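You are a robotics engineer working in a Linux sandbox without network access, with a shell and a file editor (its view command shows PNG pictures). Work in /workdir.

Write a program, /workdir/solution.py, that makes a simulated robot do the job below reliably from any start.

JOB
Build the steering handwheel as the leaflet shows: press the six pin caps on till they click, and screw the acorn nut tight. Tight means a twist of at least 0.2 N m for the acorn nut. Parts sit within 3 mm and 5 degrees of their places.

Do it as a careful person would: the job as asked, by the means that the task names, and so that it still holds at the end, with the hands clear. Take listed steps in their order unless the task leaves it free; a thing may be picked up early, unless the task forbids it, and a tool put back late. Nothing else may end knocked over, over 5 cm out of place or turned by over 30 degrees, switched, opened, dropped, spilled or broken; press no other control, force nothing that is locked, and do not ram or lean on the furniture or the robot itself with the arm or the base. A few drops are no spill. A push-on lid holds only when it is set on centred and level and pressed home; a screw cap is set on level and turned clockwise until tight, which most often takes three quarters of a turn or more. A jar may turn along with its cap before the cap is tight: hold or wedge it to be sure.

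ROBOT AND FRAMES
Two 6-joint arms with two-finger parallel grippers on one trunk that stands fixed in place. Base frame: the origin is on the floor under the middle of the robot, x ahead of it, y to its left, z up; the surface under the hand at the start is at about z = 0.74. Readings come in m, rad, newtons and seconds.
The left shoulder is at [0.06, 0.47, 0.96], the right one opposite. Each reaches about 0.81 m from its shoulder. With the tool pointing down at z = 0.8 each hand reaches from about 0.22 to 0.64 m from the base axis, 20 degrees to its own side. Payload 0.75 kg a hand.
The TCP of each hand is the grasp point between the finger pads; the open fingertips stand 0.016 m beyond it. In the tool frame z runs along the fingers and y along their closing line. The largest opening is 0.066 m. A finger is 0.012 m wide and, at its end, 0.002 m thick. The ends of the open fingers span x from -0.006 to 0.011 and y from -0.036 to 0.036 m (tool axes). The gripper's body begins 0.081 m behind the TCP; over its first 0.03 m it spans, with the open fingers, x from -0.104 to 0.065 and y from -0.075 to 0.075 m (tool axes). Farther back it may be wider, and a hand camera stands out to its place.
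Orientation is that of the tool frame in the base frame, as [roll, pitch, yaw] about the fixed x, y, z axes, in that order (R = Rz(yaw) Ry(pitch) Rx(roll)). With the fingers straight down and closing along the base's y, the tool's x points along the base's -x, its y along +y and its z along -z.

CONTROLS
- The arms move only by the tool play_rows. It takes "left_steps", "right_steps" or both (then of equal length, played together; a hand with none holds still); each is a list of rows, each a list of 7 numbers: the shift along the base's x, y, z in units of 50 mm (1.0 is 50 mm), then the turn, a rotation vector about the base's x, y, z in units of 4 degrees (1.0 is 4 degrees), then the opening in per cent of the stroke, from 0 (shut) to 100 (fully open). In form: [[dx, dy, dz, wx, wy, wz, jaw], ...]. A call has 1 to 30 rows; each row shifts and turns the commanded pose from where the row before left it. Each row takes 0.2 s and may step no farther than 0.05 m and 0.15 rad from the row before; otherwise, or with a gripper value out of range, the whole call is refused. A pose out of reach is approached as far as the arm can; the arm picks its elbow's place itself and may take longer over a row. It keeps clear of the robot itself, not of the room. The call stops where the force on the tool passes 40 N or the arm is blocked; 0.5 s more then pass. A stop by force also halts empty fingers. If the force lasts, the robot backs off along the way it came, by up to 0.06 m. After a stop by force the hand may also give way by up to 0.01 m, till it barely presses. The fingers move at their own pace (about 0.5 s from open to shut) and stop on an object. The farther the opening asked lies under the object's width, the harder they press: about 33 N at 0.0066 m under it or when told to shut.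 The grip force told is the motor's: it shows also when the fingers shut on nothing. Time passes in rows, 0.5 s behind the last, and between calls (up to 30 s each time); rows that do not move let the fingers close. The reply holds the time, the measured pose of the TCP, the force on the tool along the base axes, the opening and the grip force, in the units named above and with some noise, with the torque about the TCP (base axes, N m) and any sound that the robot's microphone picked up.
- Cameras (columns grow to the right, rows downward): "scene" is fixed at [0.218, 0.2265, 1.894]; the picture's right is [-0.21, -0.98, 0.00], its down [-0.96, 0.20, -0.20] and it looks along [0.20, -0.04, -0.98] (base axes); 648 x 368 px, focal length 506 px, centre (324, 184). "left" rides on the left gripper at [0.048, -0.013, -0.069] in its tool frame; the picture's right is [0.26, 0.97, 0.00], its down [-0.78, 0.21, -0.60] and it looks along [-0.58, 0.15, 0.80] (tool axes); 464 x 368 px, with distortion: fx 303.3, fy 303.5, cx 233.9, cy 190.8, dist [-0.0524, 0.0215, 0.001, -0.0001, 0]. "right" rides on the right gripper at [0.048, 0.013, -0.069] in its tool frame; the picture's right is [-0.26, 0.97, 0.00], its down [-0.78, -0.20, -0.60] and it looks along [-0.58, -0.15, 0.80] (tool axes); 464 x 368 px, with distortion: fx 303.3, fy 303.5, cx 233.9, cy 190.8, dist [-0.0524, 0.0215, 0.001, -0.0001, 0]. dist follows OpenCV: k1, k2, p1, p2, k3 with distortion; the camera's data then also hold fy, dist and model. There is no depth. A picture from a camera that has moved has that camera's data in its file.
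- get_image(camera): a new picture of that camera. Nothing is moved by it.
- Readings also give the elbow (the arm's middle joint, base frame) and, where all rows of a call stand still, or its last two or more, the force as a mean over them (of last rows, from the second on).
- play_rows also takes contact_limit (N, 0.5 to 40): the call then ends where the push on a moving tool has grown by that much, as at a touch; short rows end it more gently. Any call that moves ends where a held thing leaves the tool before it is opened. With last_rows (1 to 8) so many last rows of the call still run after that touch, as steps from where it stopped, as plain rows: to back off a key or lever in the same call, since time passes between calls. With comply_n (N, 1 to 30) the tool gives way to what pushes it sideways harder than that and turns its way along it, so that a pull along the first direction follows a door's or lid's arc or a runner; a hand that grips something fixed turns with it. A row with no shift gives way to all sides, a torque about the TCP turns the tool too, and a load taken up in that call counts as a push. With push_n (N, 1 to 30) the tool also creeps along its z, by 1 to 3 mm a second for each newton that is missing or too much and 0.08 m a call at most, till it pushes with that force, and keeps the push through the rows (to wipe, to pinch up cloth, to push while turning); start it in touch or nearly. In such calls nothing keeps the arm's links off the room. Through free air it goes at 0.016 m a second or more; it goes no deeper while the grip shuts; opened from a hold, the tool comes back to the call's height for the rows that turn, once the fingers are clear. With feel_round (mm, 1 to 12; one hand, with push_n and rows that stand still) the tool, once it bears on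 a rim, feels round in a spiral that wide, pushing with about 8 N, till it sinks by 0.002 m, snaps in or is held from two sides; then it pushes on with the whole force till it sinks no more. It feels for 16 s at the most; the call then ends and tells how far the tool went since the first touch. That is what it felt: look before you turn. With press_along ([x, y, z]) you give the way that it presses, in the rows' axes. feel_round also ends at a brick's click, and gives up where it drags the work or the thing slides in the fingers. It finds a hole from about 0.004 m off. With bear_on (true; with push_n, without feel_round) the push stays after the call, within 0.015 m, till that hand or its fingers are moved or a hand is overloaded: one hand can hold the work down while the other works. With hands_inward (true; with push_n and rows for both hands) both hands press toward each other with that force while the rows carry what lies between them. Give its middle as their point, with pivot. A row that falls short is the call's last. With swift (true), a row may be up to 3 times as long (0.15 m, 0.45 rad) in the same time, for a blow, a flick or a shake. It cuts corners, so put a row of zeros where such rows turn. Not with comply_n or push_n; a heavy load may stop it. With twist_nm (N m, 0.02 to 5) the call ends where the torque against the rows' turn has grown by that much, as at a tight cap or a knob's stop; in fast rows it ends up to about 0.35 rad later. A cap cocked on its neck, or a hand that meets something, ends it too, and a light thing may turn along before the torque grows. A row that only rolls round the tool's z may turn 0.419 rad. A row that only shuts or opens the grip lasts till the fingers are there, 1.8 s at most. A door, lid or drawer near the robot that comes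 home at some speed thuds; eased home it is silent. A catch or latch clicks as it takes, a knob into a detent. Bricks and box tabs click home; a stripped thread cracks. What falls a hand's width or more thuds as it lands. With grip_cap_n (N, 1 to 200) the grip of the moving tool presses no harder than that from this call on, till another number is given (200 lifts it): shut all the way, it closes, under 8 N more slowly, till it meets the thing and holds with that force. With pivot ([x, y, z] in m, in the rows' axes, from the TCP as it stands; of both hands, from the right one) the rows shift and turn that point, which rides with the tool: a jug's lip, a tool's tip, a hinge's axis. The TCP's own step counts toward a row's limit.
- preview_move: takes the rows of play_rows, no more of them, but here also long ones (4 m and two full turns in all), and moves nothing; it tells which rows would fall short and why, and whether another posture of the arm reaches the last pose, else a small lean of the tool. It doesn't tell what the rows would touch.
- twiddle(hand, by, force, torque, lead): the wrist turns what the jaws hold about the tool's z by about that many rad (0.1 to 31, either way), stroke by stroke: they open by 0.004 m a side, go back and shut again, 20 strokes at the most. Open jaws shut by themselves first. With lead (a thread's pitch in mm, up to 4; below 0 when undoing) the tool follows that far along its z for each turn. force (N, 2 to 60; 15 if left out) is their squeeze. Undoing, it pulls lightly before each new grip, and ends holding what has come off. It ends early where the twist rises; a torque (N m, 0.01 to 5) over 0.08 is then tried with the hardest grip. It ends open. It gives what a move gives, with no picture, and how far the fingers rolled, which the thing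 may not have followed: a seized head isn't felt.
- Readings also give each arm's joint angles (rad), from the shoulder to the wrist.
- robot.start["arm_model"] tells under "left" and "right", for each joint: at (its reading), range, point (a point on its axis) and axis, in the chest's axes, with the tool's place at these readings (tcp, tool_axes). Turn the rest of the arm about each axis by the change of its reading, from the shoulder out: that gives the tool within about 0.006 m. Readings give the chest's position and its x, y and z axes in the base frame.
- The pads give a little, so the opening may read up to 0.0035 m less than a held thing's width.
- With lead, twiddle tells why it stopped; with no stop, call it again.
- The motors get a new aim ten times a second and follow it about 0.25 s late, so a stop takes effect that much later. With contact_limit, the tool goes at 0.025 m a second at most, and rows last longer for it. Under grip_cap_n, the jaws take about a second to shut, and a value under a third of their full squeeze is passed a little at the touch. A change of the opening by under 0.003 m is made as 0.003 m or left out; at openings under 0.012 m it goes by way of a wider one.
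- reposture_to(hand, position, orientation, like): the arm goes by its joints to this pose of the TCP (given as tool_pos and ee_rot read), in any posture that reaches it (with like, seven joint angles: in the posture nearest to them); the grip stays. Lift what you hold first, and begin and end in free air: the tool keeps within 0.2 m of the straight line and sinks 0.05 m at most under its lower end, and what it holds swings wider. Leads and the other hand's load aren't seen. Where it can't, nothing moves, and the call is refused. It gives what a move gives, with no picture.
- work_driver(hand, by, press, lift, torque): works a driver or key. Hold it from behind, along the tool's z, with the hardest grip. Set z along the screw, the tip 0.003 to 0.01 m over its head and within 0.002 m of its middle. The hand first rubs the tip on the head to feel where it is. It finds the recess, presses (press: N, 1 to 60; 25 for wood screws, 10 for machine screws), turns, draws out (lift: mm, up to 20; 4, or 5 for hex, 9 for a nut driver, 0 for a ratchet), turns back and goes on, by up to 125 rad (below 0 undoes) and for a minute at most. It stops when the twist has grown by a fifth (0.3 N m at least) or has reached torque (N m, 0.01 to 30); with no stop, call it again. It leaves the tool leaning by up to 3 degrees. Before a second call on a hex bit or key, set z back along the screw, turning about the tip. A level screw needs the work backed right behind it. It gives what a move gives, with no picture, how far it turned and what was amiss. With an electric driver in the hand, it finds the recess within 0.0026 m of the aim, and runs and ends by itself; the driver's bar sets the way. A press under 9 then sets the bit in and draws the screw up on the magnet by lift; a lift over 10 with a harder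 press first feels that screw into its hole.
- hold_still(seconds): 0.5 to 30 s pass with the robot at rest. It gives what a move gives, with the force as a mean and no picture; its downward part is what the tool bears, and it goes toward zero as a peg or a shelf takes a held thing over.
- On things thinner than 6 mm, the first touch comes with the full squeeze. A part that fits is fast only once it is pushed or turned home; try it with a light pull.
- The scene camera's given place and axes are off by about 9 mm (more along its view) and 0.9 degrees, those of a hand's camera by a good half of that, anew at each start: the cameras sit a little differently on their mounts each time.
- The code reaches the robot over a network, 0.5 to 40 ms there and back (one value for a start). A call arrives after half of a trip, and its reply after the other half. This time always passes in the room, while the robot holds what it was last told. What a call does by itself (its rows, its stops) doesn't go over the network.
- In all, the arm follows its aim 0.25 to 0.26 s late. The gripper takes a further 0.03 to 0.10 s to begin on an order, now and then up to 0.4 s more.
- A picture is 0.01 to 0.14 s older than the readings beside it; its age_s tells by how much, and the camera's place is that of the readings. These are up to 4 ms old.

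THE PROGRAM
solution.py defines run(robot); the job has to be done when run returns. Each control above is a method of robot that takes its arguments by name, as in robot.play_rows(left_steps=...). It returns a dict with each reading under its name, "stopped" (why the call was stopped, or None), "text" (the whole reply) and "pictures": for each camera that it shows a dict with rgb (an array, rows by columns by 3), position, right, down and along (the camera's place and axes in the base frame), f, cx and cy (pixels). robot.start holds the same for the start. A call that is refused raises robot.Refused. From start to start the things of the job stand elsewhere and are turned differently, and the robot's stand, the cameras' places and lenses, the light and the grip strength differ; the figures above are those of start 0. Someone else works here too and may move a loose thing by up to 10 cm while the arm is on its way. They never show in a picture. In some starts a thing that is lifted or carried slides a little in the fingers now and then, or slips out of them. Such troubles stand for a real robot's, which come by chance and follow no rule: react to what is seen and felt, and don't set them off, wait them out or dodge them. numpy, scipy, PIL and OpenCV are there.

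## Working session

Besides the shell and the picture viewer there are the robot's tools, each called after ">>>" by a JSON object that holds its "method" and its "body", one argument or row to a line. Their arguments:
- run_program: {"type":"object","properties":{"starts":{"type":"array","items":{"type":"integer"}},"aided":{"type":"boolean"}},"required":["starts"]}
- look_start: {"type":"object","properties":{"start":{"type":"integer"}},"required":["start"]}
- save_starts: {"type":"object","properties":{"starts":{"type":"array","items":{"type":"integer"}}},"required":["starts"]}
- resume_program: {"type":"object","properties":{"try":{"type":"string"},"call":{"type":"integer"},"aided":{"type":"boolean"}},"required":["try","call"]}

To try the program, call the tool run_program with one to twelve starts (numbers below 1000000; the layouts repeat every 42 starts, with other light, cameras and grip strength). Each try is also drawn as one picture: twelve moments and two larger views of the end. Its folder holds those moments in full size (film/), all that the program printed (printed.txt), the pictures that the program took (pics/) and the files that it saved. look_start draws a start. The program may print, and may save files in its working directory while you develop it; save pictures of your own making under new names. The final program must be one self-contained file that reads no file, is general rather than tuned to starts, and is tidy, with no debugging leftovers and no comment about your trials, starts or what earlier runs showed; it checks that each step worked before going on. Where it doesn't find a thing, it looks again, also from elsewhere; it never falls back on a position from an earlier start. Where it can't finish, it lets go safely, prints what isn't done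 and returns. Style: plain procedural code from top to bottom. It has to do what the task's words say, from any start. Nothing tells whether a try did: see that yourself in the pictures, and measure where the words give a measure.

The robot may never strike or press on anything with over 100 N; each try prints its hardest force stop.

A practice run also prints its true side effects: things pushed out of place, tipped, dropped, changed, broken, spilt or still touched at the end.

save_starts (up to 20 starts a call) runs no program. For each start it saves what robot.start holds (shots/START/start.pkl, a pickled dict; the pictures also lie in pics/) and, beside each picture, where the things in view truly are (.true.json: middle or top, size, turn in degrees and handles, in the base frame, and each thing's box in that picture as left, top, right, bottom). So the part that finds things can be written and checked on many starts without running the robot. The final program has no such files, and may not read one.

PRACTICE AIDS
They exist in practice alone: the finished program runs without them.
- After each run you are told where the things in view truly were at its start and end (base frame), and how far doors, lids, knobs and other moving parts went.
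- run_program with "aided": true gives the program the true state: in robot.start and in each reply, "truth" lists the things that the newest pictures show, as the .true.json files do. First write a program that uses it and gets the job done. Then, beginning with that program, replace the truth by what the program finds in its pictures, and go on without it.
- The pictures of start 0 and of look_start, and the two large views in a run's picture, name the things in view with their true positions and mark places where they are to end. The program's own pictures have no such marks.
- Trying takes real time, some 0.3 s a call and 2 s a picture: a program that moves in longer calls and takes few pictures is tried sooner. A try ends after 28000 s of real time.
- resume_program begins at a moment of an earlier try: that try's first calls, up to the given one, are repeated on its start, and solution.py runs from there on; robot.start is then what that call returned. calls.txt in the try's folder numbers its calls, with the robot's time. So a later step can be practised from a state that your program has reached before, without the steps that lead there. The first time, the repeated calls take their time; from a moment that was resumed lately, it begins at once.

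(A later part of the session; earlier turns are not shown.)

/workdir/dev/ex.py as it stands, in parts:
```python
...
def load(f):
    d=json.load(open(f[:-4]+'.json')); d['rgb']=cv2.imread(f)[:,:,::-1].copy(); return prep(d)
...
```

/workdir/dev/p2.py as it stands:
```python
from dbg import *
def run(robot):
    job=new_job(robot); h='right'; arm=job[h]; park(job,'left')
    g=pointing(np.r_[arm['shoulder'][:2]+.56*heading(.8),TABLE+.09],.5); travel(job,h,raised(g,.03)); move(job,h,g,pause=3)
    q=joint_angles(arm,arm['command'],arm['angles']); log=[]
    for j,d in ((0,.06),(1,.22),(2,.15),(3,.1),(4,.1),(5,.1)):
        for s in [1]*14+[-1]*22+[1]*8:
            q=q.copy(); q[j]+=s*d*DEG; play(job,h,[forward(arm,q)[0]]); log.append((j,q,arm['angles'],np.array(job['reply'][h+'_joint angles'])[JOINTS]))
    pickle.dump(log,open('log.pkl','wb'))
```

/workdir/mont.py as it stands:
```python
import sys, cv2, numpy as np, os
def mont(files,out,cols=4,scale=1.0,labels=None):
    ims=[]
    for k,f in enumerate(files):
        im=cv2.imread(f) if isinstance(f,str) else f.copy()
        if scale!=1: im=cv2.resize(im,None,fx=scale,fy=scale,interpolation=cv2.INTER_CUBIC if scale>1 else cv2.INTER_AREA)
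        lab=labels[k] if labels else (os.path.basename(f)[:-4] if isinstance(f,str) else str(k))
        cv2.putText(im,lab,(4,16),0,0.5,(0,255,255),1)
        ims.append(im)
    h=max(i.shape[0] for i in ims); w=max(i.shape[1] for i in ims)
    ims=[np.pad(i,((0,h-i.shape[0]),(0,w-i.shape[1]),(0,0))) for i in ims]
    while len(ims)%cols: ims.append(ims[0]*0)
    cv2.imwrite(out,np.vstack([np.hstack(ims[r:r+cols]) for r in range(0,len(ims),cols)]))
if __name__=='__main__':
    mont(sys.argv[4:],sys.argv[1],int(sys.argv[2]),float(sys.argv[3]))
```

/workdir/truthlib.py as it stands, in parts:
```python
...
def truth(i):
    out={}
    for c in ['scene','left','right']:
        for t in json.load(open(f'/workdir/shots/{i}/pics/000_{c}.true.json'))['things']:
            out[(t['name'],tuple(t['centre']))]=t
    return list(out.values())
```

```bash
cd /workdir/dev/src; cat 55_calibration.py 60_survey.py 70_handling.py; cat ../dbg.py
```

```text
# ---------------------------------------------------------------- calibration

BIAS_SPREAD = np.array([1.5, 1.0, 1.2, 4.0, 2.5, 2.5]) * DEG
MOUNT_SPREAD = np.array([0.005] * 3 + [0.5 * DEG] * 3)
MODEL_NOISE = np.array([0.0004] * 3 + [0.1 * DEG] * 3)
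PLANAR = [0, 1, 5]


def whitener(information, noise):
    """Scales the errors of a fitted pose, which also has this noise of its own, to unit size."""
    covariance = np.linalg.inv(information / 4 + np.eye(6)) + np.diag(noise ** 2)
    return np.linalg.inv(np.linalg.cholesky(covariance))


def note_sighting(job, view, found, target):
    """Keeps a fitted pose of the fingers, or of the frame at the place with this number."""
    noise = MODEL_NOISE * (1, 1, 1, 3, 3, 3) if target == "fingers" else MODEL_NOISE
    job["sightings"].append({"hand": view["hand"], "angles": view["angles"], "target": target,
                             "seen": inverse(view["pose"]) @ found["pose"],
                             "scale": whitener(found["information"], noise)})


def sighting_error(job, sighting):
    """How far a sighting is from the calibration, and how that changes with its unknowns."""
    arm, first = job[sighting["hand"]], 12 * HANDS.index(sighting["hand"])
    tool, jacobian = forward(arm, sighting["angles"] + arm["bias"])
    camera = tool @ arm["mount"]
    found, slopes = camera @ sighting["seen"], np.zeros((6, 24 + 3 * len(job["places"])))
    motions = [(first + 6, camera, np.kron(np.eye(2), camera[:3, :3]))]
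    if sighting["target"] == "fingers":
        target = tool
    else:
        target = job["places"][sighting["target"]]
        slopes[PLANAR, 24 + 3 * sighting["target"] + np.arange(3)] = -1
        motions.append((first, tool, jacobian))
    for column, origin, motion in motions:
        shift = motion[:3] + np.cross(motion[3:].T, found[:3, 3] - origin[:3, 3]).T
        slopes[:, column:column + 6] = np.vstack([target[:3, :3].T @ shift, target[:3, :3].T @ motion[3:]])
    return sighting["scale"] @ untwist(inverse(target) @ found), sighting["scale"] @ slopes


def calibrate(job):
    """Fits the joints' bias, the cameras' mounts and the frame's places to all sightings."""
    places = job["places"]
    spread = np.r_[BIAS_SPREAD, MOUNT_SPREAD, BIAS_SPREAD, MOUNT_SPREAD, np.ones(3 * len(places))]
    for tolerance in (1e3, 1e3, 30, 8, 4, 4):
        known = [np.r_[job[hand]["bias"], untwist(inverse(job[hand]["given_mount"]) @ job[hand]["mount"])]
                 for hand in HANDS]
        matrix, vector = np.diag(spread ** -2), np.r_[known[0], known[1], np.zeros(3 * len(places))] / spread ** 2
        for sighting in job["sightings"]:
            error, slopes = sighting_error(job, sighting)
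            weight = 1 / (1 + error @ error / tolerance ** 2)
            matrix, vector = matrix + weight * slopes.T @ slopes, vector + weight * slopes.T @ error
        step = -np.linalg.solve(matrix, vector)
        for hand, own in zip(HANDS, step[:24].reshape(2, 12)):
            job[hand]["bias"] = job[hand]["bias"] + own[:6]
            job[hand]["mount"] = job[hand]["mount"] @ twist(own[6:])
        for number, (x, y, yaw) in enumerate(step[24:].reshape(-1, 3)):
            places[number] = places[number] @ level(x, y, 0, yaw)


def sight_fingers(job, view):
    """Fits the fingers' outline, which tells where the camera sits on the hand."""
    bare = {**view, "open": np.pad(np.ones_like(view["open"][4:-4, 4:-4]), 4)}
    edges = np.vstack(both_fingers(FINGER_EDGES, view["width"]))
    found = fit_edges(bare, view["tool"], edges, np.array([0.005] * 3 + [1.2 * DEG] * 3))
    if found["share"] > 0.6:
        note_sighting(job, view, found, "fingers")
        calibrate(job)
    return found["share"] > 0.6


def sight_frame(job, view, place):
    """Fits the frame, where it is expected or else where its colours show it, and calibrates."""
    places, wide = job["places"], (0.005, 0.005, 0.008, 2.5 * DEG, 2.5 * DEG, 2.5 * DEG)
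    for guess in places[-1:] + [spot_frame(view)]:
        if guess is None:
            continue
        if places:
            guess = guess @ level(yaw=SIXTH * round(wrapped(yaw_of(places[-1]) - yaw_of(guess)) / SIXTH))
        found = fit(view, [{"kind": "frame", "pose": guess}], wide)
        if found["share"] > 0.66 and found["matched"] > 250:
            if len(places) == place:
                places.append(level(*found["pose"][:2, 3], TABLE, yaw_of(found["pose"])))
            note_sighting(job, view, found, place)
            calibrate(job)
            return True
    return False


def varied_viewpoints(job, hand, count):
    """Views of the frame in postures as unlike each other as the arm can reach."""
    arm, chance = job[hand], np.random.default_rng(len(job["sightings"]))
    middle, options = job["places"][-1][:3, 3] + [0, 0, 0.02], []
    for _ in range(600):
        tool = viewpoint(middle + np.r_[chance.normal(size=2) * 0.02, 0], chance.uniform(0.17, 0.32),
                         chance.uniform(-np.pi, np.pi), chance.uniform(-18, 28) * DEG, chance.uniform(-15, 15) * DEG)
        if tip_of(tool)[2] > TABLE + 0.085 and allowed(job, hand, tool):
            options.append((tool, joint_angles(arm, tool)))
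    taken, chosen = [s["angles"] for s in job["sightings"] if s["hand"] == hand], []
    while options and len(chosen) < count:
        unlike = [min(np.linalg.norm((angles - old) * [2, 2, 2, 3, 2, 0.6]) for old in taken) for _, angles in options]
        chosen.append(options.pop(int(np.argmax(unlike))))
        taken.append(chosen[-1][1])
    return [tool for tool, _ in sorted(chosen, key=lambda option: option[1][5])]


def study_frame(job, hand, place, count):
    """Finds the frame and looks at it from several sides. Returns how many views showed it."""
    park(job, other(hand))
    spots = [(0.52, 0.0), (0.48, -0.15), (0.48, 0.15), (0.42, -0.3), (0.42, 0.3), (0.4, 0.0)]
    for spot in [old[:2, 3] for old in job["places"][-1:]] + spots:
        if look_from_afar(job, hand, np.array(spot), place):
            shown = 1
            for tool in varied_viewpoints(job, hand, count):
                travel(job, hand, tool, 0.09)
                shown += sight_frame(job, look(job, hand), place)
            return shown
    return 0


def look_from_afar(job, hand, spot, place):
    """Looks for the frame at a spot, and first for the fingers if they have not been seen yet."""
    view = look_at(job, hand, spot, 0.34)
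    if view and not any(s["hand"] == hand for s in job["sightings"]):
        seen = sight_fingers(job, view)
        for opening in (0.04, 0.053, STROKE):
            set_jaw(job, hand, opening)
            view = look(job, hand)
            seen = sight_fingers(job, view) or seen
        if not seen:
            return False
    return bool(view) and sight_frame(job, located(job, view), place)


def calibrate_arms(job, count):
    """Calibrates both arms by views of the bare frame, anew if it was moved meanwhile."""
    for _ in range(3):
        place = len(job["places"])
        shown = [study_frame(job, hand, place, count) for hand in HANDS[::-1]]
        errors = [np.linalg.norm(sighting_error(job, s)[0]) for s in job["sightings"] if s["target"] == place]
        if min(shown) >= 3 and sum(error > 12 for error in errors) < 2:
            job["frame"]["pose"] = job["places"][-1]
            return True
        job["sightings"] = [s for s in job["sightings"] if s["target"] != place]
        calibrate(job)
    return False


# ---------------------------------------------------------------- finding the parts

COUNTS = {"ring": 1, "plate": 1, "spoke": 6, "cap": 6, "nut": 1}
ROUND = ("cap", "plate")
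BENCH = grid((0.1, -0.9), (0.8, 0.9), 0.004)


def bar(turn, along, across):
    """The cells of two strips, on both sides of a line with this direction."""
    offsets = CELL * np.moveaxis(np.mgrid[-52:53, -52:53], 0, -1)
    length, width = np.abs(offsets @ heading(turn)), np.abs(offsets @ heading(turn + np.pi / 2))
    return np.float32((length >= along[0]) & (length <= along[1]) & (width >= across[0]) & (width <= across[1]))


def ring_guesses(view, cells):
    for cell in peaks(rim_score(*from_above(view, cells, REST_HEIGHT + RING_HEIGHT)), cells, 0.45, 0.15):
        yield level(*cells[cell], TABLE + REST_HEIGHT)


def spoke_guesses(view, cells):
    planes, shown = from_above(view, cells, SPOKE_SIDE / 2)
    turns = np.arange(0, 180, 6) * DEG
    scores = np.nan_to_num([mean_over(planes[..., 0], shown, bar(turn, (0, 0.08), (0, 0.007)), 0.7)
                            - mean_over(planes[..., 0], shown, bar(turn, (0, 0.08), (0.014, 0.02)), 0.4) / 2
                            - np.nan_to_num(mean_over(planes[..., 0], shown, bar(turn, (0.09, 0.1), (0, 0.007)), 0.2),
                                            nan=0.5) / 2 for turn in turns])
    for cell in peaks(scores.max(0), cells, 0.6, 0.028):
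        for turn in turns[scores[(slice(None), *cell)].argmax()] + np.array([0, np.pi]):
            yield level(*cells[cell], TABLE, turn) @ level(-(SPOKE_FOOT[0] + SPOKE_END) / 2)


def blob_guesses(view, cells, kind):
    _, radius, height = BOUNDS[kind]
    planes, shown = from_above(view, cells, PLATE_FLANGE if kind == "plate" else height / 2)
    core, around = band(0, radius - 0.001), band(radius + 0.006, radius + 0.012)
    coloured, brassy, light = np.moveaxis(planes, -1, 0)
    if kind == "nut":
        speckle = np.abs(light - cv2.GaussianBlur(light, (0, 0), 2))
        score = (mean_over(speckle, shown, core, 0.9) / (mean_over(speckle, shown, around) + 0.015) / 4
                 - 2 * mean_over(coloured, shown, core, 0.9))
    else:
        score = mean_over(coloured + brassy, shown, core, 0.7) / 2 - 0.7 * mean_over(coloured, shown, around)
    for cell in peaks(score, cells, 0.3, 2.5 * radius):
        yield level(*cells[cell], TABLE)


def overlaps(thing, things):
    return any(apart(footprint(thing), footprint(old)) < -0.006 for old in things)


def fit_lying(job, view, thing, shift, turn):
    """Fits a part that lies on the table or its rest, within a shift and turn of where it is expected."""
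    spread = (shift, shift, 0.001, 0.2 * DEG, 0.2 * DEG, 0 if thing["kind"] in ROUND else turn)
    found = fit(view, [thing], spread, neighbours(job, [thing]))
    flat = level(*found["pose"][:2, 3], thing["pose"][2, 3], yaw_of(found["pose"]))
    return flat, found["share"] * min(1.0, found["matched"] / 25)


def spot_parts(job, view, kind):
    """What a view shows that may be a part of this kind and is not known yet."""
    cells, spotted = patch(view), []
    guesses = (ring_guesses(view, cells) if kind == "ring" else spoke_guesses(view, cells) if kind == "spoke"
               else blob_guesses(view, cells, kind))
    for guess in guesses:
        thing = {"kind": kind, "pose": guess, "seat": None}
        if guess[0, 3] < job["places"][0][0, 3] + 0.3 and not overlaps(thing, everything(job)):
            thing["pose"], thing["merit"] = fit_lying(job, view, thing, 0.004, (3 if kind == "spoke" else 20) * DEG)
            spotted += [thing] * int(thing["merit"] > 0.45)
    return spotted


def confirm(job, thing):
    """Whether a close look shows a part where it is thought to be."""
    hand = nearer_hand(job, thing["pose"][:3, 3])
    park(job, other(hand))
    for side in (0, 90):
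        view = look_at(job, hand, thing["pose"][:3, 3], 0.28 if thing["kind"] == "ring" else 0.18, side)
        if not view:
            return False
        found, merit = fit_lying(job, view, thing, 0.006, (3 if thing["kind"] == "spoke" else 20) * DEG)
        if merit > LEAST_MERIT[thing["kind"]]:
            thing["pose"] = found
            return True
        if merit < 0.4:
            return False
    return False


def missing(job):
    return [kind for kind, count in COUNTS.items() if sum(thing["kind"] == kind for thing in job["things"]) < count]


def scan(job, spots):
    """Looks at these spots of the table and takes the missing parts that show there into the list."""
    views = []
    for hand in HANDS:
        for spot in [spot for spot in spots if nearer_hand(job, spot) == hand]:
            park(job, other(hand))
            views.append(look_at(job, hand, spot, 0.28))
    views = [view for view in views if view]
    for kind in missing(job):
        spotted = [thing for view in views for thing in spot_parts(job, view, kind)]
        for thing in spotted:
            thing["support"] = sum(max(0.0, twin["merit"] - 0.4) for twin in spotted
                                   if np.linalg.norm(gap(twin["pose"], thing["pose"])[:2]) < 0.012)
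        refuted = []
        for thing in sorted(spotted, key=lambda thing: -thing["support"] - 5 * thing["merit"]):
            if kind in missing(job) and not overlaps(thing, everything(job) + refuted):
                sure = thing["merit"] > 0.8 and thing["support"] > 0.75 and kind != "nut"
                (job["things"] if sure or confirm(job, thing) else refuted).append(thing)
    return views


def lookouts(job, offset):
    """Spots all over the near part of the table, in the order of a walk to and fro."""
    x, y = job["places"][0][:2, 3] + offset
    rows = [row for row in x + np.array([-0.3, -0.18, -0.06, 0.06]) if row > 0.24]
    return [np.array([row, column]) for number, column in enumerate(y + np.arange(0.525, -0.53, -0.15))
            for row in rows[::1 - 2 * (number % 2)]]


def search(job, near):
    """Looks for missing parts, beginning near a point. Returns whether all are known."""
    spots = [np.array(near[:2])]
    for offset in ((0.06, 0.075), (0.0, 0.0)):
        spots += sorted(lookouts(job, offset), key=lambda spot: np.linalg.norm(spot - near[:2]))
    while missing(job) and spots:
        scan(job, spots[:3])
        del spots[:3]
    return not missing(job)


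def measure_room(job, views):
    """Finds the table's near, right and left edges, and how far back it is clear of the stands."""
    votes = np.zeros(BENCH.shape[:2])
    for view in views:
        planes, shown = from_above(view, BENCH, 0.0)
        votes += shown * np.where((planes[..., 0] < 0.3) & (planes[..., 2] > -0.7), 1, -1)
    discs = np.vstack([footprint(thing) for thing in everything(job)])
    low, high = (discs[:, :2] - discs[:, 2:]).min(0), (discs[:, :2] + discs[:, 2:]).max(0)
    table = (votes > 0) | ((BENCH > low) & (BENCH < high)).all(2)
    rows, columns = (np.flatnonzero((axis > a) & (axis < b))
                     for axis, a, b in zip((BENCH[:, 0, 0], BENCH[0, :, 1]), low, high))
    runs = (table[rows[0]::-1, columns].T, table[rows, columns[0]::-1], table[rows, columns[-1]:])
    widths = [0.004 * np.percentile(np.cumprod(run, axis=1).sum(1) - 1, 40) for run in runs]
    job["edges"] = low[0] - widths[0], low[1] - widths[1], high[1] + widths[2]
    for thing in everything(job):
        beside = 0.1 if thing["kind"] in ("spoke", "ring") else 0.03
        for x, y, radius in footprint(thing):
            aside = np.maximum(np.abs(ACROSS - y) - beside, 0)
            behind = x + 0.015 + np.sqrt(np.maximum(radius ** 2 - aside ** 2, 0))
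            job["back"] = np.where(aside < radius, np.maximum(job["back"], behind), job["back"])


def survey(job):
    """Finds all parts and takes the measure of the table. Returns whether all were found."""
    views = scan(job, lookouts(job, (0.0, 0.0)))
    if not search(job, job["frame"]["pose"][:2, 3]):
        return False
    job["rest"] = np.r_[loose(job, "ring")[0]["pose"][:2, 3], REST_RADIUS][None]
    measure_room(job, views)
    return True


# ---------------------------------------------------------------- picking and placing

# Across the fingers, and the fingertips' height over the part's underside.
GRIP_WIDTH = {"spoke": SPOKE_SIDE, "cap": 2 * CAP_RADIUS, "nut": 2 * NUT_FLAT, "plate": 2 * BOSS_RADIUS,
              "ring": RIM_OUT - RIM_IN, "frame": RIM_OUT - RIM_IN}
GRIP_HEIGHT = {"spoke": 0.0085, "cap": 0.0025, "nut": 0.004, "plate": 0.007, "ring": -0.001, "frame": 0.012}


def grip_pose(kind, yaw, lean):
    """The tool's pose in the frame of the part that it grips."""
    spot = np.zeros(2)
    if kind == "spoke":
        spot = 0.009 * heading(yaw)
    return pointing(np.r_[spot, GRIP_HEIGHT[kind] + 0.004 * abs(np.sin(lean))], yaw, lean)


def wheel_parts(job):
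    """The frame and all that has been fitted to it."""
    fitted = [thing for thing in job["things"] if thing.get("seat") is not None]
    for thing in fitted:
        thing["pose"] = job["frame"]["pose"] @ thing["seat"]
    return [job["frame"]] + fitted


def neighbours(job, group):
    """The other things that may hide a group from a camera."""
    near = [thing for thing in job["things"] + [job["frame"]]
            if np.linalg.norm(gap(thing["pose"], group[0]["pose"])[:2]) < 0.27]
    return [thing for thing in near if not any(thing is member for member in group)]


def track(job, view, thing, shift, turn):
    """Fits a lying part near where it is thought to be. Returns whether it is there."""
    turn = 0 if thing["kind"] in ROUND else turn
    found = fit(view, [thing], (shift, shift, 0.001, 0.2 * DEG, 0.2 * DEG, turn), neighbours(job, [thing]))
    if found["share"] > 0.5:
        thing["pose"] = level(*found["pose"][:3, 3], yaw_of(found["pose"]))
    return found["share"] > 0.5


def track_wheel(job, view, shift, turn):
    group = wheel_parts(job)
    found = fit(view, group, (shift, shift, 0.0007, 0.1 * DEG, 0.1 * DEG, turn), neighbours(job, group))
    if found["share"] > 0.55 and found["matched"] > 60:
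        job["frame"]["pose"] = level(*found["pose"][:3, 3], yaw_of(found["pose"]))
    return found["share"] > 0.55 and found["matched"] > 60


def track_held(job, view, shift, turn):
    """Fits the part in the hand, which may have slid along the pads or swung between them."""
    arm = job[view["hand"]]
    thing = arm["held"]
    thing["pose"] = view["tool"] @ arm["hold"]
    pads = view["tool"] @ level(*TIP - [0, 0, 0.004])
    edges = placed_edges(inverse(pads) @ thing["pose"], visible_edges(view, [thing]))
    found = fit_edges(view, pads, edges, np.array([shift, 0.0004, shift, 0.3 * DEG, turn, 0.3 * DEG]))
    if found["share"] > 0.5:
        thing["pose"] = found["pose"] @ inverse(pads) @ thing["pose"]
        arm["hold"] = inverse(view["tool"]) @ thing["pose"]
    return found["share"] > 0.5


def pick(job, hand, thing, grip):
    """Picks a part up by a grip, looking at it on the way down."""
    arm, width = job[hand], GRIP_WIDTH[thing["kind"]]
    arm["jaw"] = STROKE
    travel(job, hand, raised(thing["pose"] @ grip, 0.06))
    if not track(job, look(job, hand), thing, 0.004, 3 * DEG):
        return False
    arm["jaw"] = width + 0.014
    descend(job, hand, raised(thing["pose"] @ grip, 0.024), 0.002)
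    if not track(job, look(job, hand), thing, 0.001, 1 * DEG):
        return False
    descend(job, hand, thing["pose"] @ grip, 0.001)
    set_jaw(job, hand, 0)
    if not width - 0.004 < arm["width"] < width + 0.002:
        return False
    tool = tool_pose(arm)
    hold = inverse(tool) @ thing["pose"]
    arm["held"], arm["hold"] = thing, hold
    move(job, hand, raised(tool, 0.04), step=0.01)
    return track_held(job, look(job, hand), 0.001, 1.5 * DEG)


def held_pose(arm):
    return tool_pose(arm) @ arm["hold"]
"""debug helpers"""
import sys; sys.path[:0]=['/workdir/dev','/workdir']
import lib, pickle, numpy as np, cv2
from lib import *
from mont import mont
np.set_printoptions(suppress=True,linewidth=200,precision=2)
def mm(v): return np.r_[np.array(v[:3])*1e3,np.degrees(v[3:])]
def overlay(view,group,others=(),zoom=True,n=368):
    e=visible_edges(view,group,others); uv=project(view,placed(inverse(view['pose'])@group[0]['pose'],e[:,:3]))
    im=np.clip(view['image'][:,:,::-1],0,255).astype(np.uint8); M=np.eye(3)[:2]; size=im.shape[1::-1]
    if zoom and len(uv):
        lo,hi=uv.min(0),uv.max(0); c=(lo+hi)/2; r=min(max((hi-lo).max()*.6,25),230); s=n/2/r
        M=np.array([[s,0,n/2-s*c[0]],[0,s,n/2-s*c[1]]]); size=(n,n)
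    im=cv2.warpAffine(im,M,size,flags=cv2.INTER_CUBIC)
    for u in uv: cv2.circle(im,tuple(np.round(M@np.r_[u,1]).astype(int)),0 if M[0,0]<1.5 else 1,(0,255,0),-1)
    return im
def picture(view):
    im=np.clip(view['image'][:,:,::-1],0,255).astype(np.uint8).copy()
    cv2.drawContours(im,cv2.findContours(view['open'],cv2.RETR_LIST,cv2.CHAIN_APPROX_NONE)[0],-1,(255,0,255),1)
    return im
class Fake:
    def get_image(s,camera): return {'pictures':{camera:s.pic}}
def truth_pose(t):
    yaw=np.radians(t['yaw']); T=level(*t['centre'][:2],t['foot_top_z'][0],yaw)
    return T@level(0.0077) if t['name']=='wheel spoke' else T
def new_job(robot):
    job={'robot':robot,'sightings':[],'places':[],**{h:new_arm(robot.start,h) for h in HANDS}}
    take_readings(job,robot.start); return job
def save(job,name):
    pickle.dump({k:v for k,v in job.items() if k!='robot'},open(name,'wb'))
def restore(robot,name):
    job=pickle.load(open(name,'rb')); job['robot']=robot; take_readings(job,robot.start); return job
def truth(job,cam='scene'):
    return job['robot'].get_image(camera=cam)['truth']
def say(job,h,goal,tag=''):
    r=job['reply']; print(tag,'err',mm(gap(tool_pose(job[h]),goal)),'F',r.get(h+'_mean force',r[h+'_ft_force']),'w',r[h+'_width'],r['stopped'] or '',r.get('sound',''))
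KIND={'wheel spoke':'spoke','pin cap':'cap','acorn nut':'nut','hub plate':'plate','face ring':'ring'}
def cheat(job,tr):
    job['frame']={'kind':'frame','pose':job['places'][-1].copy()}
    job['things']=[{'kind':KIND[t['name']],'pose':truth_pose(t)} for t in tr if t['name'] in KIND]
FITS=[]
def spy():
    f0=lib.fit_edges; f1=lib.fit
    def fe(view,expected,edges,spread):
        r=f0(view,expected,edges,spread)
        if sys._getframe(1).f_code.co_name!='fit': note(view,expected,edges,r,sys._getframe(1).f_code.co_name)
        return r
    def ff(view,group,spread,others=()):
        r=f1(view,group,spread,others); sh=r['pose']@inverse(group[0]['pose'])
        note(view,group[0]['pose'],visible_edges(view,[{**t,'pose':sh@t['pose']} for t in group],others),r,sys._getframe(1).f_code.co_name+' '+group[0]['kind']); return r
    def note(view,expected,e,r,name):
        uv=project(view,placed(inverse(view['pose'])@r['pose'],e[:,:3])); im=np.clip(view['image'][:,:,::-1],0,255).astype(np.uint8).copy()
        for u in uv: cv2.circle(im,tuple(np.round(u).astype(int)),0,(0,255,0),-1)
        d=mm(untwist(inverse(expected)@r['pose']))
        cv2.putText(im,'%d %s %s q%.2f n%d'%(len(FITS),name,view['hand'][0],r['share'],r['matched']),(3,348),0,.45,(0,255,255)); cv2.putText(im,' '.join('%.1f'%x for x in d),(3,364),0,.45,(0,255,255))
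        import os; os.makedirs('fits',exist_ok=True); cv2.imwrite('fits/%03d.jpg'%len(FITS),im,[1,95]); FITS.append((name,r['share'],r['matched'],d))
    lib.fit_edges=fe; lib.fit=ff
import os, time as _time
class Logged:
    """wraps the robot: log.txt with one line a call, replies kept for replay"""
    def __init__(s,robot): s.r=robot; s.start=robot.start; s.Refused=robot.Refused; s.n=0; s.f=open('log.txt','w'); s.rec=open('rec.pkl','wb'); pickle.dump(robot.start,s.rec); s.truth=robot.start.get('truth')
    def note(s,*a): print('    ',*a,file=s.f,flush=True)
    def __getattr__(s,name):
        def call(**k):
            st=[]; f=sys._getframe(1)
            while f and f.f_code.co_filename.endswith('lib.py') or f and f.f_code.co_name in('run',) : st.append(f.f_code.co_name); f=f.f_back
            st='>'.join(x for x in st[::-1] if x not in('run','play','look','<genexpr>','<listcomp>'))
            r=getattr(s.r,name)(**k); s.n+=1; pickle.dump((name,r),s.rec); s.rec.flush(); s.truth=r.get('truth') or s.truth
            h=k.get('hand') or k.get('camera') or ('left' if 'left_steps' in k else 'right'); line='%d %.0fs %s %s %s'%(s.n,r.get('time',0),name[:4],h[0],st)
            if name!='get_image':
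                line+=' p%s F%s w%.1f'%(np.round(np.array(r[h+'_tool_pos'])*1e3).astype(int),np.round(r[h+'_ft_force']).astype(int),r[h+'_width']*1e3)
                extra=[l for l in r['text'].split('\n') if not l.startswith(('left_','right_','time','chest'))]
                if r['stopped']: line+=' STOP '+str(r['stopped'])[:150]
                if r.get('sound'): line+=' SOUND '+str(r['sound'])
                if name!='play_rows' or 'push_n' in k: line+=' | '+' / '.join(extra)[:400]
            print(line,file=s.f,flush=True); return r
        return call
class Replay:
    class Refused(Exception): pass
    def __init__(s,folder):
        s.f=open(folder+'/rec.pkl','rb'); s.start=pickle.load(s.f); s.n=0; s.truth=s.start.get('truth'); s.hook=None
    def note(s,*a): pass
    def __getattr__(s,name):
        def call(**k):
            n,r=pickle.load(s.f); s.n+=1; s.truth=r.get('truth') or s.truth
            assert n==name,(s.n,n,name)
            if s.hook: s.hook(s.n)
            return r
        return call
```

View /workdir/start0/pics/000_scene.png

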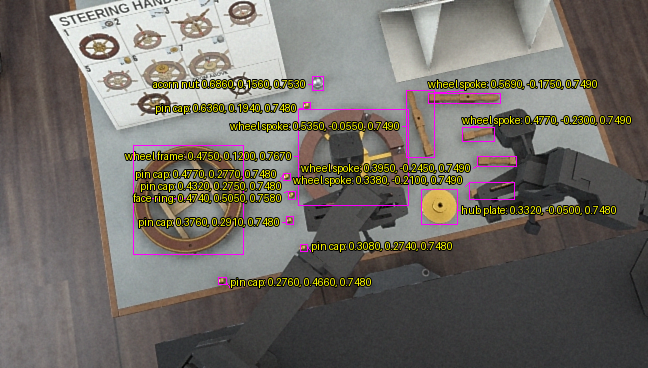

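```bash
cd /workdir; cat truthlib.py; cat dev/p5.py; cat dev/plt.py; cat mont.py; ls runs; ls *.png | head -50; python -c "
import truthlib,pprint
pprint.pprint(truthlib.truth(0)[:4])
print([t['name'] for t in truthlib.truth(0)])"
```

```text
import json, glob, pickle, numpy as np
def truth(i):
    out={}
    for c in ['scene','left','right']:
        for t in json.load(open(f'/workdir/shots/{i}/pics/000_{c}.true.json'))['things']:
            out[(t['name'],tuple(t['centre']))]=t
    return list(out.values())
from dbg import *
def run(robot):
    robot=Logged(robot); job=new_job(robot); views=[]
    for h in HANDS[::-1]: print(calibrate_arm(job,h),end=' ')
    cheat(job,robot.start['truth']); c=job['places'][-1][:2,3]
    for h,s in zip(HANDS,(1,-1)):
        park(job,other(h))
        for x,y in [(.3,.06),(.5,.1),(.53,.3),(.3,.24),(.3,.42),(.5,.5),(.3,.6)]:
            g=viewpoint_over(job,h,np.array([x,c[1]+s*y]),.29)
            if g is None: print('none',h,x,y); continue
            travel(job,h,g,.12); v=look(job,h); v['image']=v['image'].astype(np.float16); views.append(v)
    save(job,'job.pkl'); pickle.dump(views,open('views.pkl','wb'))
import numpy as np, cv2
def plot(series,w=320,h=240,title='',xr=None,yr=None):
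    im=np.full((h,w,3),255,np.uint8)
    X=np.concatenate([np.asarray(s[0],float) for s in series]);Y=np.concatenate([np.asarray(s[1],float) for s in series])
    x0,x1=xr or (X.min(),X.max());y0,y1=yr or (Y.min(),Y.max())
    f=lambda x,y:np.c_[10+(np.asarray(x)-x0)/(x1-x0+1e-12)*(w-20),h-10-(np.asarray(y)-y0)/(y1-y0+1e-12)*(h-40)].astype(np.int32)
    cv2.polylines(im,[f([x0,x1],[0,0])],False,(200,200,200)); cv2.polylines(im,[f([0,0],[y0,y1])],False,(200,200,200))
    for s,c in zip(series,[(200,0,0),(0,0,200),(0,150,0),(0,0,0),(200,0,200),(0,150,200)]*3):
        p=f(s[0],s[1]); cv2.polylines(im,[p],False,c)
        for u in p: cv2.circle(im,tuple(u),2,c,-1)
    cv2.putText(im,f'{title} x[{x0:.3g},{x1:.3g}] y[{y0:.3g},{y1:.3g}]',(3,14),0,0.42,(0,0,0))
    return im
import sys, cv2, numpy as np, os
def mont(files,out,cols=4,scale=1.0,labels=None):
    ims=[]
    for k,f in enumerate(files):
        im=cv2.imread(f) if isinstance(f,str) else f.copy()
        if scale!=1: im=cv2.resize(im,None,fx=scale,fy=scale,interpolation=cv2.INTER_CUBIC if scale>1 else cv2.INTER_AREA)
        lab=labels[k] if labels else (os.path.basename(f)[:-4] if isinstance(f,str) else str(k))
        cv2.putText(im,lab,(4,16),0,0.5,(0,255,255),1)
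        ims.append(im)
    h=max(i.shape[0] for i in ims); w=max(i.shape[1] for i in ims)
    ims=[np.pad(i,((0,h-i.shape[0]),(0,w-i.shape[1]),(0,0))) for i in ims]
    while len(ims)%cols: ims.append(ims[0]*0)
    cv2.imwrite(out,np.vstack([np.hstack(ims[r:r+cols]) for r in range(0,len(ims),cols)]))
if __name__=='__main__':
    mont(sys.argv[4:],sys.argv[1],int(sys.argv[2]),float(sys.argv[3]))
004_start0
005_start1
005_start19
005_start8
005_start9
006_start1
007_start1
008_start0
009_start1
010_start1
011_start1
012_start1
013_start0
013_start12
013_start16
013_start21
013_start25
013_start3
013_start30
013_start8
014_start16
[{'box': [308, 62, 474, 222],
  'centre': [0.475, 0.12, 0.767],
  'foot_top_z': [0.74, 0.793],
  'name': 'wheel frame',
  'size': [0.25, 0.247, 0.054],
  'tilt': 0,
  'yaw': -90.0},
 {'box': [96, 84, 215, 113],
  'centre': [0.338, -0.21, 0.749],
  'foot_top_z': [0.74, 0.758],
  'name': 'wheel spoke',
  'size': [0.167, 0.018, 0.018],
  'tilt': 0,
  'yaw': -93.0},
 {'box': [88, 132, 201, 153],
  'centre': [0.395, -0.245, 0.749],
  'foot_top_z': [0.74, 0.758],
  'name': 'wheel spoke',
  'size': [0.167, 0.018, 0.018],
  'tilt': 0,
  'yaw': -103.0},
 {'box': [153, 170, 221, 194],
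  'centre': [0.477, -0.23, 0.749],
  'foot_top_z': [0.74, 0.758],
  'name': 'wheel spoke',
  'size': [0.167, 0.018, 0.018],
  'tilt': 0,
  'yaw': -90.0}]
['wheel frame', 'wheel spoke', 'wheel spoke', 'wheel spoke', 'wheel spoke', 'wheel spoke', 'wheel spoke', 'face ring', 'hub plate', 'pin cap', 'pin cap', 'pin cap', 'pin cap', 'pin cap', 'pin cap', 'acorn nut']ls: cannot access '*.png': No such file or directory
```

```bash
cd /workdir; cat > dev/t31.py <<'EOF'
import sys; sys.path[:0]=['/workdir','/workdir/dev']
import truthlib, numpy as np
L=np.array([.06,.47]);R=np.array([.06,-.47])
for i in range(42):
    T=truthlib.truth(i); g=lambda n:np.array([t['centre'][:2] for t in T if t['name']==n]).reshape(-1,2)
    f=g('wheel frame')[0]; r=g('face ring'); n=g('acorn nut'); c=g('pin cap'); p=g('hub plate'); s=g('wheel spoke')
    d=lambda a,S:np.linalg.norm(a-S,axis=-1)
    al=np.vstack([n,c,p,s])
    print(i,'F',(f*100).round().astype(int),'Ri',(r*100).round().astype(int).ravel(),'N',(n*100).round().astype(int).ravel(),'P',(p*100).round().astype(int).ravel(),'capL',np.sort((d(c,L)*100).round().astype(int)),'minx %.2f'%min(al[:,0].min(),(r[:,0].min()-.125) if len(r) else 9), len(T))
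EOF
python dev/t31.py; python - <<'EOF'
import pickle,numpy as np
s=pickle.load(open('/workdir/shots/0/start.pkl','rb'))
print(np.round(s['arm_model']['left']['range'],2).tolist())
EOF
```

```text
0 F [48 12] Ri [47 50] N [69 16] P [33 -5] capL [22 32 36 42 46 64] minx 0.28 16
1 F [48 -8] Ri [50 24] N [32  7] P [ 32 -26] capL [26 30 37 39 56 57] minx 0.30 16
2 F [47 -4] Ri [49 26] N [33 38] P [ 31 -24] capL [29 33 41 42 48] minx 0.27 16
3 F [ 59 -10] Ri [58 26] N [45  9] P [ 40 -16] capL [34 38 42 57 64 71] minx 0.38 16
4 F [52 -3] Ri [56 32] N [35 -3] P [ 38 -22] capL [28 38 42 46 48 70] minx 0.34 16
5 F [55  2] Ri [50 40] N [43 20] P [ 38 -16] capL [25 31 42 44 45 49] minx 0.30 16
6 F [ 56 -13] Ri [55 24] N [38 -5] P [ 36 -31] capL [38 42 45 51 56 67] minx 0.36 16
7 F [ 60 -13] Ri [54 20] N [37  4] P [ 38 -22] capL [35 37 42 45 61 63] minx 0.36 16
8 F [53 -4] Ri [55 28] N [36 -3] P [ 39 -24] capL [28 32 37 48 51 67] minx 0.32 16
9 F [52  2] Ri [54 36] N [57 18] P [ 43 -17] capL [29 42 42 49 50 56] minx 0.34 16
10 F [54 -2] Ri [54 33] N [38  9] P [ 40 -21] capL [30 36 39 50 57 64] minx 0.34 16
11 F [ 44 -10] Ri [44 19] N [27 -7] P [ 32 -30] capL [24 28 36 40 47 53] minx 0.24 16
12 F [ 48 -18] Ri [49 16] N [ 64 -12] P [ 31 -37] capL [30 35 36 43 57 62] minx 0.28 16
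13 F [48 -2] Ri [50 30] N [31 31] P [ 36 -23] capL [24 26 41 44 57 64] minx 0.28 16
14 F [ 54 -12] Ri [53 23] N [ 37 -15] P [ 36 -34] capL [29 34 34 40 45 61] minx 0.32 16
15 F [49 -1] Ri [50 27] N [34 20] P [ 33 -23] capL [25 27 30 36 48 75] minx 0.28 16
16 F [ 59 -13] Ri [46 21] N [28 14] P [ 31 -31] capL [32 40 49 49 57 59] minx 0.23 16
17 F [55 -4] Ri [53 24] N [ 40 -22] P [ 50 -26] capL [41 44 46 53 59] minx 0.34 16
18 F [ 48 -20] Ri [48 19] N [ 30 -18] P [ 29 -31] capL [26 47 57 60 74] minx 0.29 16
19 F [43 -2] Ri [45 32] N [ 39 -18] P [ 26 -21] capL [24 35 40 42 56 58] minx 0.24 16
20 F [ 45 -13] Ri [48 23] N [27 -8] P [ 39 -32] capL [34 40 50 53 67 77] minx 0.27 16
21 F [55 -8] Ri [51 26] N [47 10] P [ 35 -15] capL [29 31 32 42 48 55] minx 0.30 16
22 F [52  2] Ri [56 39] N [45 19] P [ 50 -16] capL [32 40 43 47 51 58] minx 0.33 16
23 F [50 -3] Ri [47 29] N [37 51] P [ 38 -21] capL [29 31 37 42 46 51] minx 0.28 16
24 F [52 -8] Ri [55 27] N [37 -9] P [ 38 -25] capL [32 32 37 52 54 56] minx 0.35 16
25 F [53 -3] Ri [46 32] N [29 25] P [ 28 -25] capL [24 25 36 45 49 54] minx 0.23 16
26 F [ 48 -12] Ri [56 23] N [34 15] P [ 38 -31] capL [33 38 51 58 64 72] minx 0.34 16
27 F [60 -4] Ri [43 32] N [42 12] P [ 40 -14] capL [22 28 38 55 59 59] minx 0.28 16
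28 F [52 -3] Ri [54 30] N [33  1] P [ 38 -22] capL [31 36 44 45 50 63] minx 0.32 16
29 F [ 47 -11] Ri [47 23] N [30 -1] P [ 33 -32] capL [31 42 46 50 66] minx 0.28 16
30 F [ 51 -18] Ri [50 16] N [30  7] P [ 34 -40] capL [31 36 40 56 62 67] minx 0.28 16
31 F [48 -8] Ri [49 29] N [ 30 -12] P [ 31 -25] capL [28 46 47 53 56] minx 0.28 16
32 F [54 -2] Ri [54 26] N [37  8] P [ 40 -21] capL [34 34 36 40 41 59] minx 0.33 16
33 F [52  3] Ri [52 35] N [33  2] P [ 31 -17] capL [24 24 37 38 40 45] minx 0.28 16
34 F [52 -3] Ri [54 30] N [30  9] P [ 50 -22] capL [31 32 33 36 48 53] minx 0.30 16
35 F [53 -2] Ri [46 30] N [29 32] P [ 26 -20] capL [17 23 28 47 50 58] minx 0.22 16
36 F [52 -7] Ri [54 28] N [ 56 -27] P [ 38 -28] capL [34 34 37 52 60 65] minx 0.34 16
37 F [56 -3] Ri [56 31] N [54 14] P [ 36 -17] capL [32 36 44 45 50 61] minx 0.33 16
38 F [48 -8] Ri [49 27] N [ 31 -16] P [ 33 -25] capL [26 31 31 49 55 61] minx 0.29 16
39 F [57 -3] Ri [59 31] N [40  6] P [ 44 -20] capL [34 38 38 46 51 64] minx 0.38 16
40 F [52 -3] Ri [53 28] N [ 34 -12] P [ 36 -22] capL [27 31 31 43 48 51] minx 0.33 16
41 F [ 52 -13] Ri [56 22] N [36 25] P [ 36 -32] capL [39 48 53 56 61 65] minx 0.35 16
[[-3.05, 3.05], [-1.82, 1.22], [0.0, 0.0], [0.03, 3.11], [-3.05, 3.05], [-1.83, 2.2], [-3.05, 3.05]]
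```

```bash
cd /workdir; cat dev/p3.py; cat runs/011_start1/printed.txt | head -70; ls runs/011_start1 runs/012_start1; grep -n "text" dev/p2.py | head
```

```text
from dbg import *
def run(robot):
    job=new_job(robot); h='right'; arm=job[h]
    print(calibrate_arm(job,h)); cheat(job,robot.start['truth']); spy()
    spokes=sorted([t for t in job['things'] if t['kind']=='spoke'],key=lambda t:t['pose'][0,3])
    for k,th in zip((0,2,4,1,3),spokes):
        seat=level(yaw=k*SIXTH)@level(PIN_CIRCLE,0,SLOT_FLOOR); best=[]
        for lean in (0,10,20,30):
            for yaw in (0,np.pi):
                g=grip_pose('spoke',yaw,lean*DEG); P=[th['pose']@g,raised(job['frame']['pose']@seat@g,.04)]
                if all(reaches(arm,p) for p in P): best.append((lean+1500*max(0,stretch(arm,P[1])-.565),lean,yaw,g))
        if not best: print('none'); continue
        _,lean,yaw,g=min(best,key=lambda b:b[0]); ok=pick(job,h,th,g); print(k,'lean',lean,yaw,ok,arm['width'],mm(gap(g@arm['hold'],np.eye(4))))
        if not ok: set_jaw(job,h,.04); move(job,h,raised(tool_pose(arm),.05)); continue
        goal=lambda z:raised(job['frame']['pose']@seat@inverse(arm['hold']),z); rel=lambda:mm(untwist(inverse(job['frame']['pose']@seat)@held_pose(arm)))
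        E=PIN_TOP-SLOT_FLOOR
        travel(job,h,goal(E+.03)); descend(job,h,goal(E+.01),.002); v=look(job,h); track_held(job,v,.0005,1*DEG); track_wheel(job,v,.001,.5*DEG)
        descend(job,h,goal(E+.003)); print(' hover',rel())
        for z in (E-.005,.021,.011):
            move(job,h,goal(z),step=.003,free=False); print(' z%.0f'%(z*1e3),rel(),job['reply']['right_ft_force'])
        set_jaw(job,h,.028); print(job['reply'].get('sound')); move(job,h,raised(tool_pose(arm),.06),step=.01); arm['held']=None; set_jaw(job,h,STROKE)
        th['seat']=seat; wheel_parts(job); v=look(job,h); r=lib.fit(v,[th],(.001,.001,.003,.02,.03,.01),neighbours(job,[th])); print(' seated',r['share'],mm(untwist(inverse(th['pose'])@r['pose'])))
    park(job,h)
True
0 lean 30 0 False 0.0173 [ 0.48 -1.17  0.68 -1.68 -0.12  0.02]
2 lean 30 0 False 0.032 [ 0.48 -1.17  0.68 -1.68 -0.12  0.02]
4 lean 0 0 True 0.0173 [-0.24  0.72  0.55  1.99 -0.57  0.32]
 hover [-0.46 -0.05 38.69  0.23 -0.48  0.1 ]
 z30 [-0.77  0.11 31.61  0.09 -0.01 -0.06] [1.3, -0.5, 1.8]
 z21 [-0.72  0.1  22.51 -0.01 -0.    0.02] [1.0, -1.5, 0.9]
 z11 [-0.74  0.18 12.49  0.01  0.01  0.21] [0.7, 0.2, 2.0]
None
 seated 0.7009345794392523 [ 0.06 -0.62  1.19 -0.44 -0.75  0.22]
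1 lean 30 0 False 0.066 [  4.97   0.72  -1.01   1.86 -30.56   0.83]
3 lean 0 0 True 0.0173 [-0.69  0.95  1.12  2.29  1.    0.04]
 hover [-0.07  1.14 36.64  1.52  0.02  0.07]
 z30 [ 0.05 -1.47 35.5  -0.07  0.03 -0.27] [-0.1, 0.6, 4.0]
 z21 [-0.04 -0.88 23.06 -0.31  0.05 -0.06] [1.1, 0.8, 0.7]
 z11 [ 0.05 -0.77 13.95 -0.37  0.07 -0.1 ] [0.9, -0.1, 1.0]
None
 seated 0.8076923076923077 [-0.03 -1.41 -0.02 -0.83 -1.1   0.02]
runs/011_start1:
calls.txt
film
film.png
fits
pics
printed.txt
solution.py

runs/012_start1:
calls.txt
film
film.png
job.pkl
pics
printed.txt
solution.py
views.pkl
```

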